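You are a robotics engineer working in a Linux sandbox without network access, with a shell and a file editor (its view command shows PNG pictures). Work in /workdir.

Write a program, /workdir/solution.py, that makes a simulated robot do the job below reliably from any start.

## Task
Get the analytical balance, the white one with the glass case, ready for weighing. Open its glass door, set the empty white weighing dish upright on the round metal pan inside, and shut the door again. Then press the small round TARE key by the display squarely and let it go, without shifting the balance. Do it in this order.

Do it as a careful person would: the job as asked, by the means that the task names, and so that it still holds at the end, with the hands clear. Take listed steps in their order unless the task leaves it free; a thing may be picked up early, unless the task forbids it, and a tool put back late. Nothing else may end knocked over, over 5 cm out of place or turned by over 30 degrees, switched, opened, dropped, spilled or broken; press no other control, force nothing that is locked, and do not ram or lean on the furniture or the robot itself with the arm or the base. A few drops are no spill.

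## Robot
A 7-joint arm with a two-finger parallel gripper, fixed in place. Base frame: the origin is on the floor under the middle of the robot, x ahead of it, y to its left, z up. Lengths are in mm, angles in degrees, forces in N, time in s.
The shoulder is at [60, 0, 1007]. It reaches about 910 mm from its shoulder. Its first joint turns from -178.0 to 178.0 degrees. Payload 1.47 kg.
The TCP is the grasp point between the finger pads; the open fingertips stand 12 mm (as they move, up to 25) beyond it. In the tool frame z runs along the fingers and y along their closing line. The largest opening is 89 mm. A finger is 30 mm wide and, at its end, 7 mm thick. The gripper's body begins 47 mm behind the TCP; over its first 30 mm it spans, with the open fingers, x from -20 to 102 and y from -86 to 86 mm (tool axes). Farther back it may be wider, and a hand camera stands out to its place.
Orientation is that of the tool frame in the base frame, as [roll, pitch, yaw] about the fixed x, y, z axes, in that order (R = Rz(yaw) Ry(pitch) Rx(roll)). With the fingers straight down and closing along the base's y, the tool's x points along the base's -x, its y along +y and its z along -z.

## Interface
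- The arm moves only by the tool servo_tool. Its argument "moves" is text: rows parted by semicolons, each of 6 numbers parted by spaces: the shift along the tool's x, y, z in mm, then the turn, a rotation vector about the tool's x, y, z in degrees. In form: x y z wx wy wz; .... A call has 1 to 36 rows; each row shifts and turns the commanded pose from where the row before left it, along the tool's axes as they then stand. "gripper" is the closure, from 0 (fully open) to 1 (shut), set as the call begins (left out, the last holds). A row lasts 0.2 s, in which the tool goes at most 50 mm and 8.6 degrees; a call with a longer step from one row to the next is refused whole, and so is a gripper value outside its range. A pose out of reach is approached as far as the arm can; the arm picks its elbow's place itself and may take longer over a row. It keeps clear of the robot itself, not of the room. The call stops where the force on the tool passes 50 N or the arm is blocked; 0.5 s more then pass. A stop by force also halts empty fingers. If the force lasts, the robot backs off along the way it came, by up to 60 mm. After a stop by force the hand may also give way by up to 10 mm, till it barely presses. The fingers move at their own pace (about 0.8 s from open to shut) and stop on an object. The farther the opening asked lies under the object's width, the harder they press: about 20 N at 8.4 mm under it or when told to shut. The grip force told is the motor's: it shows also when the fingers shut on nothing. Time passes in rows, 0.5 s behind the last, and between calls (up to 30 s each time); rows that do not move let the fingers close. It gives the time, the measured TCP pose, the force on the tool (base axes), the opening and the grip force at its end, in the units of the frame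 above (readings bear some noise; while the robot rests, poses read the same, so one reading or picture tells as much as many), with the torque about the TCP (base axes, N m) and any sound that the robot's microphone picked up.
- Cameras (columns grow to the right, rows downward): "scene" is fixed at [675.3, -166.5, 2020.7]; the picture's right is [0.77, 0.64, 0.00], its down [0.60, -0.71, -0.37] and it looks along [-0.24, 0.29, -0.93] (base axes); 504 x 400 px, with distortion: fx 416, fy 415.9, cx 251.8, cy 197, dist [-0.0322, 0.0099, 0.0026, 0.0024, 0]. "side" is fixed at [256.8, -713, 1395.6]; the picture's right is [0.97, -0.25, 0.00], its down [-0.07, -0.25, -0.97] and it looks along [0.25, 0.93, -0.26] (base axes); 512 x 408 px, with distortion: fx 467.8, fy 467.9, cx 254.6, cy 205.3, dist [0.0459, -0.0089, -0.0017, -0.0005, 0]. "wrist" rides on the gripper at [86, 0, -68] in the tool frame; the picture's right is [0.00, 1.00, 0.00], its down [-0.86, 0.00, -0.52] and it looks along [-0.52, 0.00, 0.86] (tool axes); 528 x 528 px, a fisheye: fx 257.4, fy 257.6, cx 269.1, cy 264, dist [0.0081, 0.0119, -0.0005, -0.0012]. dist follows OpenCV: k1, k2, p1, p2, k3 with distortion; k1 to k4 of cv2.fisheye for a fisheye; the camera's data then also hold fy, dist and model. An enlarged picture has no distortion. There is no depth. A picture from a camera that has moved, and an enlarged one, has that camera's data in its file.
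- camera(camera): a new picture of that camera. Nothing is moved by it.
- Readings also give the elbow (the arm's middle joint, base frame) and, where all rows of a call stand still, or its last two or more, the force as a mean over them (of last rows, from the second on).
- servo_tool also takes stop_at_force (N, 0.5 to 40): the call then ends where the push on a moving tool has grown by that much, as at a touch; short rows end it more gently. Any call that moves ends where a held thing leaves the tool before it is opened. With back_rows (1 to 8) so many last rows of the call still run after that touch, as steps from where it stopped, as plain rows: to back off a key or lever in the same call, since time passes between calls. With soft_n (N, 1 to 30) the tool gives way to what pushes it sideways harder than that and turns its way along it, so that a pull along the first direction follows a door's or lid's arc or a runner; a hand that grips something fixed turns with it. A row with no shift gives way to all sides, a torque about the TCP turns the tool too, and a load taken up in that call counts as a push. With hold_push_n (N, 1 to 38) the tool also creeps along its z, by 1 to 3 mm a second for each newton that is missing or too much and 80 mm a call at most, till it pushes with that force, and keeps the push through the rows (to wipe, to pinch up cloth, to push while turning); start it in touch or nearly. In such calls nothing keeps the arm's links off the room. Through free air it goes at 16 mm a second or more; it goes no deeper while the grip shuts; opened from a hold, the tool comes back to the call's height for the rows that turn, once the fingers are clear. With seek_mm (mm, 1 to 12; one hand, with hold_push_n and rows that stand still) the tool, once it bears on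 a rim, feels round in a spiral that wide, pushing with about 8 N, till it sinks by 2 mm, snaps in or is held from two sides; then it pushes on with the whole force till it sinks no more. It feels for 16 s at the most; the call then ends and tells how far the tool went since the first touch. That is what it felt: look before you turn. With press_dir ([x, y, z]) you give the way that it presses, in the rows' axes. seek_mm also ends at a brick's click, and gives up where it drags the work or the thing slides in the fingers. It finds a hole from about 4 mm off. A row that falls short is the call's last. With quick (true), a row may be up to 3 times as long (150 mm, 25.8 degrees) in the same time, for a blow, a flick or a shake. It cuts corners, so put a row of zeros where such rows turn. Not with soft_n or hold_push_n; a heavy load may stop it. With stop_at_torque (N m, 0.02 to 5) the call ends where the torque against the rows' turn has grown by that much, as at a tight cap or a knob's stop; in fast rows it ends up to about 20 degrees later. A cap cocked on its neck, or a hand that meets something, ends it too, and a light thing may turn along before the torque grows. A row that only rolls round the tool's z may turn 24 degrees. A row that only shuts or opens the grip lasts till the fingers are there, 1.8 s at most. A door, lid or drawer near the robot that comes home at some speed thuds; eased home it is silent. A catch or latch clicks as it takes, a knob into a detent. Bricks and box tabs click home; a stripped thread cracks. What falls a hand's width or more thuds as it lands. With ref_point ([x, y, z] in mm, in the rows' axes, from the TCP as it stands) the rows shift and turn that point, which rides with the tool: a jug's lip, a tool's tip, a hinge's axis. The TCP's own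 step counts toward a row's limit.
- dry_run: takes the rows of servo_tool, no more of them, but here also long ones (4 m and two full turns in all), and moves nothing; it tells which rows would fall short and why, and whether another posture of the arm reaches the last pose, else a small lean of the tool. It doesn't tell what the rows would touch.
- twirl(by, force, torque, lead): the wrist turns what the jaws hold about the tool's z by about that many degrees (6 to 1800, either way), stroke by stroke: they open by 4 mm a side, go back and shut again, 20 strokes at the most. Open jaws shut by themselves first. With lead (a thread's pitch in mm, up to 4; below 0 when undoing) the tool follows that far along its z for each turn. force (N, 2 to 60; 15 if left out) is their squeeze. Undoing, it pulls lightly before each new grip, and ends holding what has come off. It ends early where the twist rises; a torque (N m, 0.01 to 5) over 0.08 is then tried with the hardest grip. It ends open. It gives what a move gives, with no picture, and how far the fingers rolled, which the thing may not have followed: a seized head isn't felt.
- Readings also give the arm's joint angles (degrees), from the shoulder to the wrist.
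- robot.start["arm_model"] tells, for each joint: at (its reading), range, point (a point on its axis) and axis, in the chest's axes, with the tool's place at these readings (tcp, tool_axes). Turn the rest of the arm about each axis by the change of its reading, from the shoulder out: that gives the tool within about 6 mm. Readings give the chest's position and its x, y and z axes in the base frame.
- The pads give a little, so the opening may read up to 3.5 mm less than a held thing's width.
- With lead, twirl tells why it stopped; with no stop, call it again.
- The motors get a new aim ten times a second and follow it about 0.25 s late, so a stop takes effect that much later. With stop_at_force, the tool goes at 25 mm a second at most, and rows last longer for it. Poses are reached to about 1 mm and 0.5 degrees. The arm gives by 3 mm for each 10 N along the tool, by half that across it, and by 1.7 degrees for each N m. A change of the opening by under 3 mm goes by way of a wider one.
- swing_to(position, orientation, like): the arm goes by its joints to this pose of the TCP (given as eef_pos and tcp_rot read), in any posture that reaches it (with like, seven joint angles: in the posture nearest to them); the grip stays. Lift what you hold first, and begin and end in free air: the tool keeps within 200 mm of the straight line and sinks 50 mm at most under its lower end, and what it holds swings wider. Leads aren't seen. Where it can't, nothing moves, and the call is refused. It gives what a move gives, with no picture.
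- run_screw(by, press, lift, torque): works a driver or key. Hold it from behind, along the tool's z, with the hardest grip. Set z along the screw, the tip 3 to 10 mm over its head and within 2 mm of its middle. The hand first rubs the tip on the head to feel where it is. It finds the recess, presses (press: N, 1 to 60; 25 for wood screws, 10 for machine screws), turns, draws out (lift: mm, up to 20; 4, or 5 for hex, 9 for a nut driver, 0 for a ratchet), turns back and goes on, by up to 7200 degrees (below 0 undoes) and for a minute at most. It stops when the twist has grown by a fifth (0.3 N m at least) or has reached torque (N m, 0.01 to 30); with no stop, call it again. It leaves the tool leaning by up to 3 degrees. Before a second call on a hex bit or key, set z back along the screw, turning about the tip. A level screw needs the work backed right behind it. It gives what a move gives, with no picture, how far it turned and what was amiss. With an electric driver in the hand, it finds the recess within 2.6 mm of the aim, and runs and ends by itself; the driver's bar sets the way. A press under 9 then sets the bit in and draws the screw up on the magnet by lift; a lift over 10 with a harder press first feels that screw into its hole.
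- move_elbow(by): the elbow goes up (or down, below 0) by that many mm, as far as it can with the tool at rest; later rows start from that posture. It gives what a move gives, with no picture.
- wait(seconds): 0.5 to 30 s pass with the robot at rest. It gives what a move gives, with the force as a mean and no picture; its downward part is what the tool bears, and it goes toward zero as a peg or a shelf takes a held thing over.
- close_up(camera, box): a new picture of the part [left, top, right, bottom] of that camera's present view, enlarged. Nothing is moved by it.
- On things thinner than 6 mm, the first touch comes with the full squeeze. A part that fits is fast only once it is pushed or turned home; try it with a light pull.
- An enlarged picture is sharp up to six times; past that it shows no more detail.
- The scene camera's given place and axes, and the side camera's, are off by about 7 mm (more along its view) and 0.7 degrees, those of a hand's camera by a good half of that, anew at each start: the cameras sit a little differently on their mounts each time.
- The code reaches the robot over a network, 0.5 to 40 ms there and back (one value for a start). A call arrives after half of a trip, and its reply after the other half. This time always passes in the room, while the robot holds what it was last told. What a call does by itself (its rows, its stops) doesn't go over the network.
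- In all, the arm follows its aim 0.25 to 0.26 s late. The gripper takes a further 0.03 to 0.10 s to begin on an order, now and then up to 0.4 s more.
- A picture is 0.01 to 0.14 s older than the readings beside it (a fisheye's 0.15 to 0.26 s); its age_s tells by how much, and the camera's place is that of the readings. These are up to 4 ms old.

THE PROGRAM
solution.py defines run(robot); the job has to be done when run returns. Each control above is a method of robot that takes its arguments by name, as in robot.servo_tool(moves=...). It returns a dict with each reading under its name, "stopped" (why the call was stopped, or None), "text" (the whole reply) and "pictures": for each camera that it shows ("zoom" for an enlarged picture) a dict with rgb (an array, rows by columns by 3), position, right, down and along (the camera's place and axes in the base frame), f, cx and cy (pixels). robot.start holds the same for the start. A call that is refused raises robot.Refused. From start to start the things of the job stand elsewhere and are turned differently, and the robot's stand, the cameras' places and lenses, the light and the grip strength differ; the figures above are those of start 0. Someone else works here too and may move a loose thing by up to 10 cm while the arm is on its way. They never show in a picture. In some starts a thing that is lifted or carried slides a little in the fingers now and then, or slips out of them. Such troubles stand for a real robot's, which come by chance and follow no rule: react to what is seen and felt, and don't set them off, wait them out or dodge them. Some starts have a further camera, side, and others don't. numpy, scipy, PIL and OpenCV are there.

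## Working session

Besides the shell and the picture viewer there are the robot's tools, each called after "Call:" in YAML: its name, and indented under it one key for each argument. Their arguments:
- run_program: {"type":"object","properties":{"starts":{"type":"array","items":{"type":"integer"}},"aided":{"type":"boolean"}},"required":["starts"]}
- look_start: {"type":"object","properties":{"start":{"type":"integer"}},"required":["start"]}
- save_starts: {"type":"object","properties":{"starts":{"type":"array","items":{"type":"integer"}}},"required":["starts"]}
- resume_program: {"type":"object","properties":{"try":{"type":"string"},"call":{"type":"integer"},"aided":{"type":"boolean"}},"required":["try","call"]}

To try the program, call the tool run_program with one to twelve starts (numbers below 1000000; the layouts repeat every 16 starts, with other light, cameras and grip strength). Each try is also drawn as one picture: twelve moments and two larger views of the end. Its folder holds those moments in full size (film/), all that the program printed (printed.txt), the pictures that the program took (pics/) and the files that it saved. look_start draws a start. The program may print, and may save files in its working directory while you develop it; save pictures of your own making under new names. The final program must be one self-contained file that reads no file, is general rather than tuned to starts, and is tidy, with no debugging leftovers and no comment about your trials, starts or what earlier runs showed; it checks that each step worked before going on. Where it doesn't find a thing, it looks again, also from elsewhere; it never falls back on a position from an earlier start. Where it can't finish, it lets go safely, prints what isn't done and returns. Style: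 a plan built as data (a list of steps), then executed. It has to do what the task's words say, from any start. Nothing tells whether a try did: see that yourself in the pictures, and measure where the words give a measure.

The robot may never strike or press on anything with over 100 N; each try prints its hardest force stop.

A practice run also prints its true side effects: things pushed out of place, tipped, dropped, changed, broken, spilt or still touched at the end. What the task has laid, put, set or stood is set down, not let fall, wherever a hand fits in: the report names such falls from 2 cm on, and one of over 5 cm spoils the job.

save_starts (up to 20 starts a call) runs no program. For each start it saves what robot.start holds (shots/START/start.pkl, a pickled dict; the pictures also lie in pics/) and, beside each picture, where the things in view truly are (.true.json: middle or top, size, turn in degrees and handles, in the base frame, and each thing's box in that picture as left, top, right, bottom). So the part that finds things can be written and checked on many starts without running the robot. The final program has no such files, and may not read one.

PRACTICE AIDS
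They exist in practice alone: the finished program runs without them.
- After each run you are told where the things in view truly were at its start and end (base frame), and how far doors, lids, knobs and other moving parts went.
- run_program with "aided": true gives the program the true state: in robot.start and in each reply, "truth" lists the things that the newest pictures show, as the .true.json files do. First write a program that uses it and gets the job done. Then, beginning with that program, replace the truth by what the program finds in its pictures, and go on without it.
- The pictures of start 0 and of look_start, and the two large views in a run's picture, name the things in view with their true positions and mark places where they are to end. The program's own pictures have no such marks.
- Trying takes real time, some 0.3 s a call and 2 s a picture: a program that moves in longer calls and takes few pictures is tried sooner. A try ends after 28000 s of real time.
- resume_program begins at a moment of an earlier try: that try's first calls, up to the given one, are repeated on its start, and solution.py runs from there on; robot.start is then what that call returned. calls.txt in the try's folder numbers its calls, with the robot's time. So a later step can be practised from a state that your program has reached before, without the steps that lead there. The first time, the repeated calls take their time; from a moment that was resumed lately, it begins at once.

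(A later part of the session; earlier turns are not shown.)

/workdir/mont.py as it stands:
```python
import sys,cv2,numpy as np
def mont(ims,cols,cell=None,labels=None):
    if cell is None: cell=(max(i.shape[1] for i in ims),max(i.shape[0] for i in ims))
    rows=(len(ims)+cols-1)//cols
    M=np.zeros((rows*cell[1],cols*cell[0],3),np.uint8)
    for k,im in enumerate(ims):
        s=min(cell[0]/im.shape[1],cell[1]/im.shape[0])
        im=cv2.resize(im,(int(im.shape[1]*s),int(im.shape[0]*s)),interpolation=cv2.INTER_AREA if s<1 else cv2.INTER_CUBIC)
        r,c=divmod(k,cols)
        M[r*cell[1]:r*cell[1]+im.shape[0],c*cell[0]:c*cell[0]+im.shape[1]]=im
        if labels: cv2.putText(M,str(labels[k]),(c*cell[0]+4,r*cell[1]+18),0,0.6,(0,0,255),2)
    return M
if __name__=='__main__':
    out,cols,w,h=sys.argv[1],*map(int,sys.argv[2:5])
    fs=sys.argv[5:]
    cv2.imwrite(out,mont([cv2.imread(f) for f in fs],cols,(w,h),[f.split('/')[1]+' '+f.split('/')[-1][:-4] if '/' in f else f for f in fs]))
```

View /workdir/my/side_a.png

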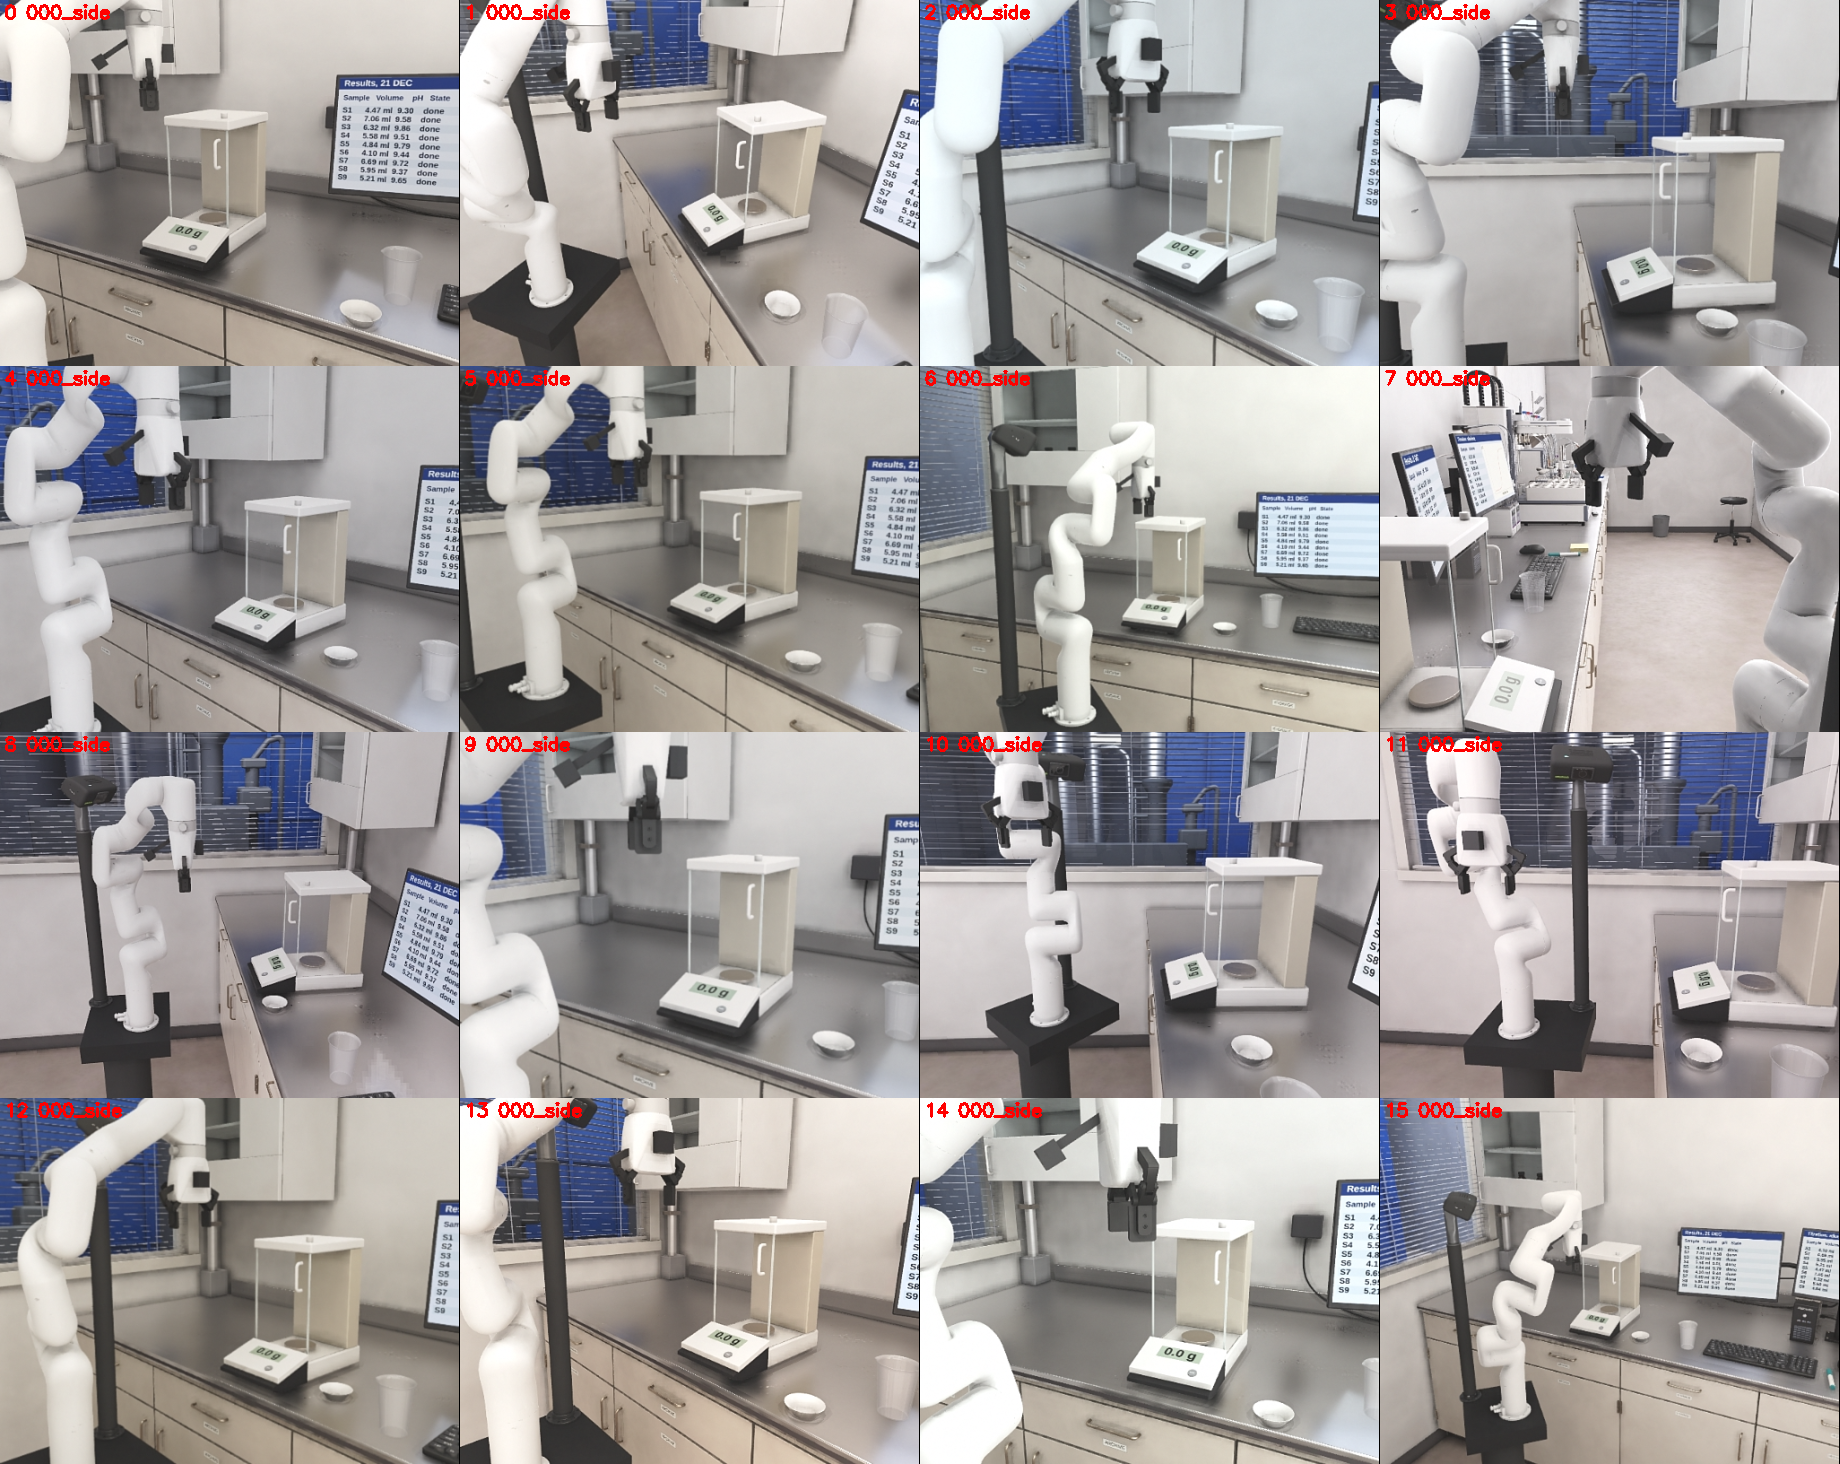

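View /workdir/my/wrist_a.png

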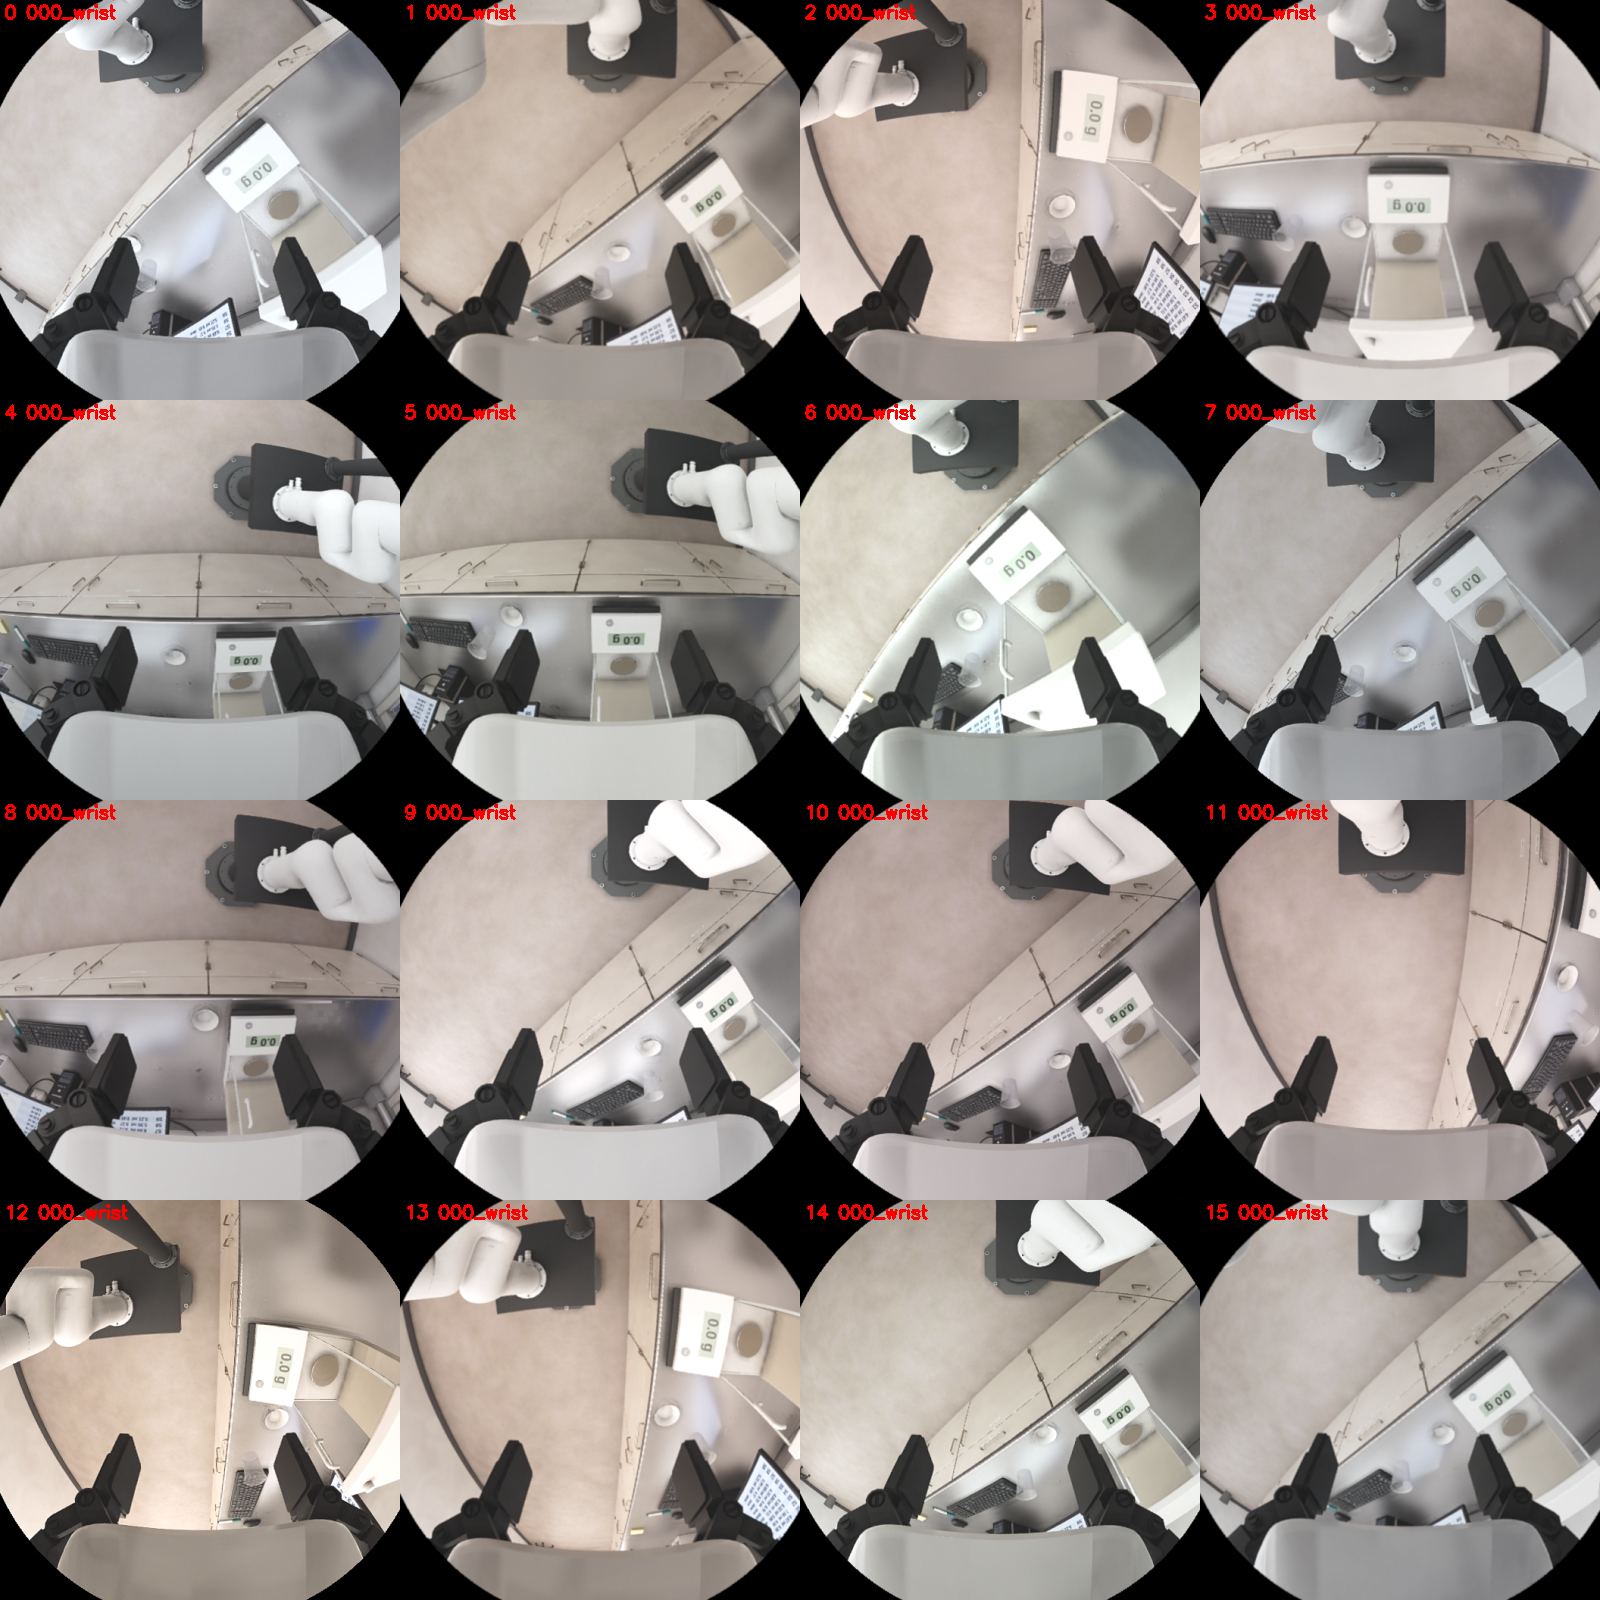

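```bash
cd /workdir; cat > devlib.py <<'E'
import numpy as np, cv2, pickle, os, time
from scipy.spatial.transform import Rotation as Rot
def pose_of(r):
    T=np.eye(4); T[:3,:3]=Rot.from_euler('xyz',r['tcp_rot'],degrees=True).as_matrix(); T[:3,3]=r['eef_pos']; return T
def frame(x,y,yaw,z=0):
    T=np.eye(4); T[:3,:3]=Rot.from_euler('z',yaw,degrees=True).as_matrix(); T[:3,3]=[x,y,z]; return T
def tool(p,yaw,pitch,roll=0):
    """tool z heads along yaw, pitched down; roll 0 = camera above"""
    R0=np.array([[0,0,1],[0,-1,0],[1,0,0]],float)
    T=np.eye(4); T[:3,:3]=Rot.from_euler('ZY',[yaw,pitch],degrees=True).as_matrix()@R0@Rot.from_euler('z',roll,degrees=True).as_matrix(); T[:3,3]=p; return T
def interp(A,B,mm=35,deg=7):
    rv=Rot.from_matrix(A[:3,:3].T@B[:3,:3]).as_rotvec()
    n=max(1,int(np.ceil(max(np.linalg.norm(B[:3,3]-A[:3,3])/mm,np.degrees(np.linalg.norm(rv))/deg))))
    out=[]
    for k in range(1,n+1):
        T=np.eye(4); T[:3,:3]=A[:3,:3]@Rot.from_rotvec(rv*k/n).as_matrix(); T[:3,3]=A[:3,3]+(B[:3,3]-A[:3,3])*k/n; out.append(T)
    return out
def rows(A,path):
    o=[]
    for T in path:
        D=np.linalg.inv(A)@T; o.append(' '.join('%.3f'%v for v in [*D[:3,3],*Rot.from_matrix(D[:3,:3]).as_rotvec(degrees=True)])); A=T
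    return '; '.join(o)
def rpy(T): return [float(v) for v in Rot.from_matrix(T[:3,:3]).as_euler('xyz',degrees=True)]
def truth_frame(r):
    for t in r['truth']:
        if t['name']=='analytical balance pan': return frame(t['top'][0],t['top'][1],t['yaw'])
def truth_of(r,name):
    for t in r.get('truth',[]):
        if t['name']==name: return t
E
cat > explore1.py <<'E'
def run(robot):
    print(os.getcwd(), os.listdir('.'))
    r=robot.start; B=truth_frame(r); print(B)
    log=[]
    def keep(n,r):
        log.append((n,r))
    def swing(T):
        t=time.time()
        r=robot.swing_to(position=[float(v) for v in T[:3,3]],orientation=rpy(T)); print(time.time()-t,r['text']); return r
    def shot(n,c='wrist'):
        t=time.time(); r=robot.camera(camera=c); print(n,time.time()-t,list(r.keys()),list(r['pictures'])); keep(n,r); return r
    def zoom(n,c,box):
        t=time.time(); r=robot.close_up(camera=c,box=box); print(n,time.time()-t,r['text'],{k:v for k,v in r['pictures']['zoom'].items() if k!='rgb'},r['pictures']['zoom']['rgb'].shape); keep(n,r); return r
    zoom('side_dish','side',[340,320,410,390])
    zoom('side_handle','side',[290,140,380,230])
    zoom('side_grip','side',[130,0,270,140])
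    zoom('side_base','side',[230,250,390,370])
    for n,T in [('v1',tool([-300,0,1250],0,50)),('v2',tool([-260,-60,1100],0,45)),('v3',tool([-200,-170,1150],40,15)),('v4',tool([-150,-200,1030],20,35)),('v5',tool([-200,-50,1100],0,73,-90))]:
        try: swing(B@T)
        except robot.Refused as e: print('refused',e); continue
        shot(n); shot(n+'s','side')
        zoom(n+'z','wrist',[164,164,364,364])
    t=time.time(); r=robot.servo_tool(moves='0 0 0 0 0 0',gripper=1); print(time.time()-t,r['text'],list(r['pictures'])); keep('shut',r)
    pickle.dump(log,open('log.pkl','wb'))
E
cat devlib.py explore1.py > solution.py
```

```text
(no output)
```

Call:
run_program:
  starts: [3]
  aided: true

```text
start 3: the program ran to its end; ended at 14 s after 25 calls; force stops 0; side effects: none; picture: runs/002_start3/film.png
truly, at the start (base frame, mm): analytical balance door middle [532.0, 98.0, 1118.0], turned to 0.0 degrees (shut 0.0, open 100.0); weighing dish middle [605.0, -67.0, 912.0], turned -94.0 degrees; analytical balance pan top [620.0, 100.0, 974.0], turned 0.0 degrees; analytical balance tare key middle [440.0, 50.0, 956.0], slid to -0.0 (shut 0.0, open 2.0); analytical balance middle [588.0, 100.0, 1092.0], turned 0.0 degrees
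truly, at the end (base frame, mm): analytical balance door middle [532.0, 98.0, 1118.0], turned to 0.0 degrees (shut 0.0, open 100.0); weighing dish middle [605.0, -67.0, 912.0], turned -94.0 degrees; analytical balance pan top [620.0, 100.0, 974.0], turned 0.0 degrees; analytical balance tare key middle [440.0, 50.0, 956.0], slid to -0.0 (shut 0.0, open 2.0); analytical balance middle [588.0, 100.0, 1092.0], turned 0.0 degrees; analytical balance weighing pan middle [620.0, 100.0, 970.0], slid to -0.0 (shut 0.0, open 1.0); plastic beaker middle [598.0, -280.0, 956.0], turned 100.0 degrees; archive drawer middle [565.0, 235.0, 747.0], slid to 0.0 (shut 0.0, open 380.0)
truly, parts that move: analytical balance door turns from 0 (shut) to 100 (open) degrees: 0 at the start, 0 to 0 on the way, 0 at the end; analytical balance tare key slides from 0 (shut) to 2 (open) mm: -0 at the start, -0 to -0 on the way, -0 at the end; analytical balance weighing pan slides from 0 (shut) to 1 (open) mm: -0 at the start, -0 to -0 on the way, -0 at the end; archive drawer slides from 0 (shut) to 380 (open) mm: 0 at the start, 0 to 0 on the way, 0 at the end
', 'text', 'taken', 'truth', 'pictures'] ['side']
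v3z 1.98321533203125 2.37 times; it has an f, cx and cy of its own {'position': array([ 385.6,  -96.6, 1251.9]), 'right': array([ 0.6416, -0.7671,  0.0046]), 'down': array([-0.5495, -0.4637, -0.6949]), 'along': array([ 0.5353,  0.4433, -0.7191]), 'f': 609.2, 'cx': 278.8, 'cy': 263.8, 'age_s': 0.214} (528, 528, 3)
1.608569622039795 t: 11.2
eef_pos: [469.6, -100.0, 1029.6]
tcp_rot: [179.9, -55.1, 20.2]
force: [0.2, -0.2, -0.9]
moment: [0.0, 0.05, 0.02]
opening: 88.7
gripper_force: 0.1
joint angles: [7.6, -38.9, -28.4, 155.9, 48.0, 22.3, -81.7]
elbow: [-83.3, -46.4, 1263.9]
chest position: [0.1, 0.0, 1007.1]
chest axes: [[1.0, 0.0, -0.0001], [0.0, 1.0, 0.0], [0.0001, 0.0, 1.0]]
v4 2.592830181121826 ['stopped', 'text', 'taken', 'truth', 'pictures'] ['wrist']
v4s 1.3461604118347168 ['stopped', 'text', 'taken', 'truth', 'pictures'] ['side']
v4z 1.8022911548614502 2.37 times; it has an f, cx and cy of its own {'position': array([ 463.4, -101.2, 1140.9]), 'right': array([ 0.3449, -0.9386,  0.0014]), 'down': array([-0.8577, -0.3157, -0.4058]), 'along': array([ 0.3813,  0.1389, -0.9139]), 'f': 609.2, 'cx': 278.8, 'cy': 263.8, 'age_s': 0.214} (528, 528, 3)
1.8516407012939453 t: 12.8
eef_pos: [419.8, 50.0, 1100.6]
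tcp_rot: [162.9, 0.2, 90.1]
force: [0.1, -0.3, 0.0]
moment: [0.0, 0.02, -0.01]
opening: 88.7
gripper_force: 0.0
joint angles: [-1.1, -36.4, 7.7, 132.3, 2.9, 66.9, -85.0]
elbow: [-72.7, 7.9, 1274.1]
chest position: [0.0, 0.0, 1007.1]
chest axes: [[1.0, 0.0001, 0.0], [-0.0001, 1.0, 0.0], [0.0, 0.0, 1.0]]
v5 2.0818967819213867 ['stopped', 'text', 'taken', 'truth', 'pictures'] ['wrist']
v5s 1.3867144584655762 ['stopped', 'text', 'taken', 'truth', 'pictures'] ['side']
v5z 2.0074586868286133 2.37 times; it has an f, cx and cy of its own {'position': array([ 399.7,  137.9, 1166.3]), 'right': array([0.956 , 0.0024, 0.2937]), 'down': array([-0.1507, -0.8542,  0.4976]), 'along': array([ 0.2521, -0.52  , -0.8162]), 'f': 609.2, 'cx': 278.8, 'cy': 263.8, 'age_s': 0.223} (528, 528, 3)
1.7862277030944824 t: 14.4
eef_pos: [419.9, 49.9, 1100.3]
tcp_rot: [163.0, 0.2, 90.0]
force: [1.2, 0.0, 0.1]
mean force: [0.06, -0.05, -0.2]
moment: [0.0, 0.0, 0.04]
opening: 0.0
gripper_force: 22.8
joint angles: [-1.1, -36.3, 7.7, 132.2, 2.9, 67.0, -85.0]
elbow: [-71.7, 6.7, 1272.5]
joints allow a turn about the tool's z of: [190.0, -150.0]
chest position: [0.0, 0.0, 1007.1]
chest axes: [[1.0, 0.0, 0.0], [0.0, 1.0, 0.0], [0.0, 0.0, 1.0]] []
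```

```bash
cd /workdir; ls -R runs/002_start3 | head -80; head -40 runs/002_start3/printed.txt; cat runs/002_start3/calls.txt
```

```text
runs/002_start3:
calls.txt
film
film.png
log.pkl
pics
printed.txt
solution.py

runs/002_start3/film:
00_0s.png
01_0s.png
02_6s.png
03_6s.png
04_6s.png
05_6s.png
06_11s.png
07_11s.png
08_11s.png
09_11s.png
10_14s.png
11_14s.png

runs/002_start3/pics:
000_scene.json
000_scene.png
000_side.json
000_side.png
000_wrist.json
000_wrist.png
001_zoom.json
001_zoom.png
002_zoom.json
002_zoom.png
003_zoom.json
003_zoom.png
004_zoom.json
004_zoom.png
007_wrist.json
007_wrist.png
008_side.json
008_side.png
009_zoom.json
009_zoom.png
011_wrist.json
011_wrist.png
012_side.json
012_side.png
013_zoom.json
013_zoom.png
015_wrist.json
015_wrist.png
016_side.json
016_side.png
017_zoom.json
017_zoom.png
020_wrist.json
020_wrist.png
021_side.json
021_side.png
022_zoom.json
022_zoom.png
024_wrist.json
024_wrist.png
025_side.json
025_side.png
026_zoom.json
026_zoom.png
/workdir/runs/002_start3 ['.link', 'solution.py', 'printed.txt', 'pics']
[[  1.   0.   0. 620.]
 [  0.   1.   0. 100.]
 [  0.   0.   1.   0.]
 [  0.   0.   0.   1.]]
side_dish 1.9558675289154053 5.90 times; it has an f, cx and cy of its own {'position': array([ 287.9, -775.7, 1304.5]), 'right': array([ 0.9906, -0.1369,  0.    ]), 'down': array([-0.021 , -0.1522, -0.9881]), 'along': array([ 0.1353,  0.9788, -0.1537]), 'f': 2616.6, 'cx': -450.3, 'cy': -673.1, 'age_s': 0.067} (410, 512, 3)
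side_handle 2.198840856552124 4.56 times; it has an f, cx and cy of its own {'position': array([ 287.9, -775.7, 1304.5]), 'right': array([ 0.9906, -0.1369,  0.    ]), 'down': array([-0.021 , -0.1522, -0.9881]), 'along': array([ 0.1353,  0.9788, -0.1537]), 'f': 2021.4, 'cx': -109.7, 'cy': 296.9, 'age_s': 0.087} (410, 512, 3)
side_grip 2.175365686416626 2.97 times; it has an f, cx and cy of its own {'position': array([ 287.9, -775.7, 1304.5]), 'right': array([ 0.9906, -0.1369,  0.    ]), 'down': array([-0.021 , -0.1522, -0.9881]), 'along': array([ 0.1353,  0.9788, -0.1537]), 'f': 1315.9, 'cx': 417.0, 'cy': 602.1, 'age_s': 0.051} (410, 512, 3)
side_base 1.4031193256378174 3.21 times; it has an f, cx and cy of its own {'position': array([ 287.9, -775.7, 1304.5]), 'right': array([ 0.9906, -0.1369,  0.    ]), 'down': array([-0.021 , -0.1522, -0.9881]), 'along': array([ 0.1353,  0.9788, -0.1537]), 'f': 1422.6, 'cx': 78.9, 'cy': -129.9, 'age_s': 0.061} (410, 512, 3)
7.988877773284912 t: 5.7
eef_pos: [319.8, 100.0, 1250.1]
tcp_rot: [179.8, -40.2, 0.3]
force: [-0.4, -0.8, 0.0]
moment: [-0.01, 0.01, 0.0]
opening: 88.7
gripper_force: 0.1
joint angles: [81.3, -30.6, -14.7, 101.9, 136.0, -89.2, -119.6]
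elbow: [58.5, -104.3, 1284.0]
chest position: [0.0, 0.0, 1007.1]
chest axes: [[1.0, 0.0, 0.0], [0.0, 1.0, 0.0], [0.0, 0.0, 1.0]]
v1 3.159118175506592 ['stopped', 'text', 'taken', 'truth', 'pictures'] ['wrist']
v1s 1.3350629806518555 ['stopped', 'text', 'taken', 'truth', 'pictures'] ['side']
v1z 2.1754775047302246 2.37 times; it has an f, cx and cy of its own {'position': array([ 342. ,  101.1, 1359. ]), 'right': array([ 0.0033, -1.    ,  0.0032]), 'down': array([-0.9875, -0.0037, -0.1577]), 'along': array([ 0.1577, -0.0027, -0.9875]), 'f': 609.2, 'cx': 278.8, 'cy': 263.8, 'age_s': 0.205} (528, 528, 3)
2.313140630722046 t: 7.2
eef_pos: [360.3, 39.8, 1100.0]
tcp_rot: [179.6, -44.8, 0.2]
force: [0.4, 0.0, 0.7]
moment: [-0.02, 0.02, -0.03]
opening: 88.7
gripper_force: 0.1
joint angles: [50.3, -43.6, -9.0, 137.9, 137.2, -56.2, -122.9]
elbow: [-38.3, -131.1, 1254.3]
chest position: [0.0, 0.0, 1007.1]
chest axes: [[1.0, 0.0, 0.0], [0.0, 1.0, 0.0], [0.0, 0.0, 1.0]]
v2 1.9842760562896729 ['stopped', 'text', 'taken', 'truth', 'pictures'] ['wrist']
v2s 1.3382577896118164 ['stopped', 'text', 'taken', 'truth', 'pictures'] ['side']
v2z 1.7013435363769531 2.37 times; it has an f, cx and cy of its own {'position': array([ 374. ,   41.3, 1210.7]), 'right': array([-0.0016, -1.    ,  0.005 ]), 'down': array([-9.718e-01,  4.000e-04, -2.358e-01]), 'along': array([ 0.2358, -0.0052, -0.9718]), 'f': 609.2, 'cx': 278.8, 'cy': 263.8, 'age_s': 0.213} (528, 528, 3)
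4.501254081726074 t: 9.9
eef_pos: [419.3, -70.0, 1149.7]
tcp_rot: [179.1, -75.2, 40.7]
1 0.1 s close_up
2 0.1 s close_up
3 0.1 s close_up
4 0.1 s close_up
5 5.7 s swing_to
6 5.7 s camera
7 5.7 s camera
8 5.8 s close_up
9 7.2 s swing_to
10 7.2 s camera
11 7.2 s camera
12 7.2 s close_up
13 9.9 s swing_to
14 9.9 s camera
15 10.0 s camera
16 10.0 s close_up
17 11.2 s swing_to
18 11.2 s camera
19 11.2 s camera
20 11.2 s close_up
21 12.8 s swing_to
22 12.8 s camera
23 12.8 s camera
24 12.9 s close_up
25 14.4 s servo_tool
```

View /workdir/runs/002_start3/film.png

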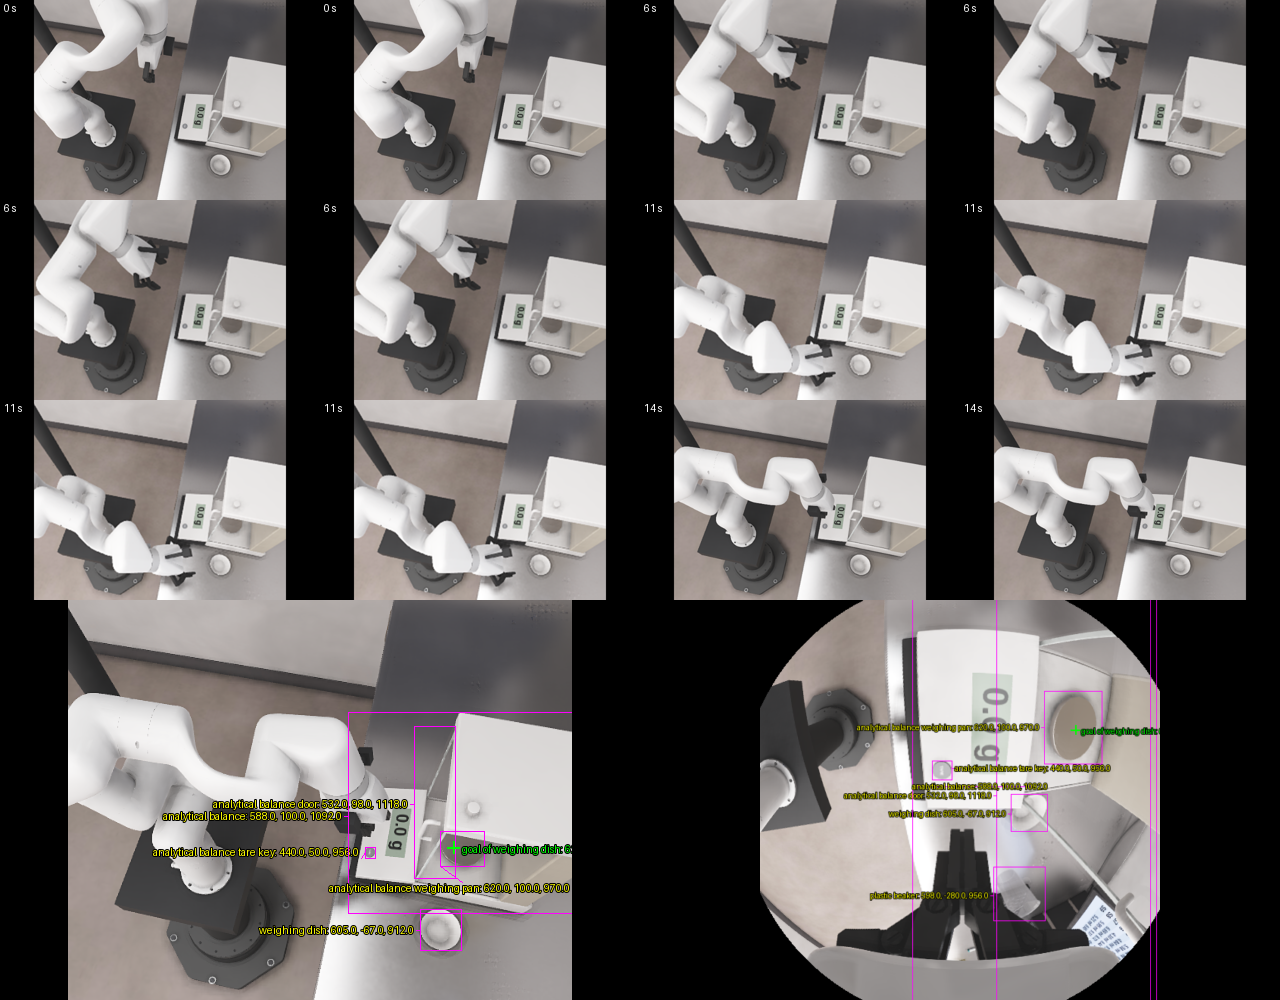

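```bash
cd /workdir; P=runs/002_start3/pics; python3 mont.py my/m.png 2 768 615 $P/001_zoom.png $P/002_zoom.png $P/003_zoom.png $P/004_zoom.png; python3 mont.py my/m2.png 4 460 460 $P/*_wrist.png $P/009_zoom.png $P/013_zoom.png $P/017_zoom.png $P/022_zoom.png $P/026_zoom.png;  python3 mont.py my/m3.png 3 512 408 $P/*_side.png
```

```text
(no output)
```

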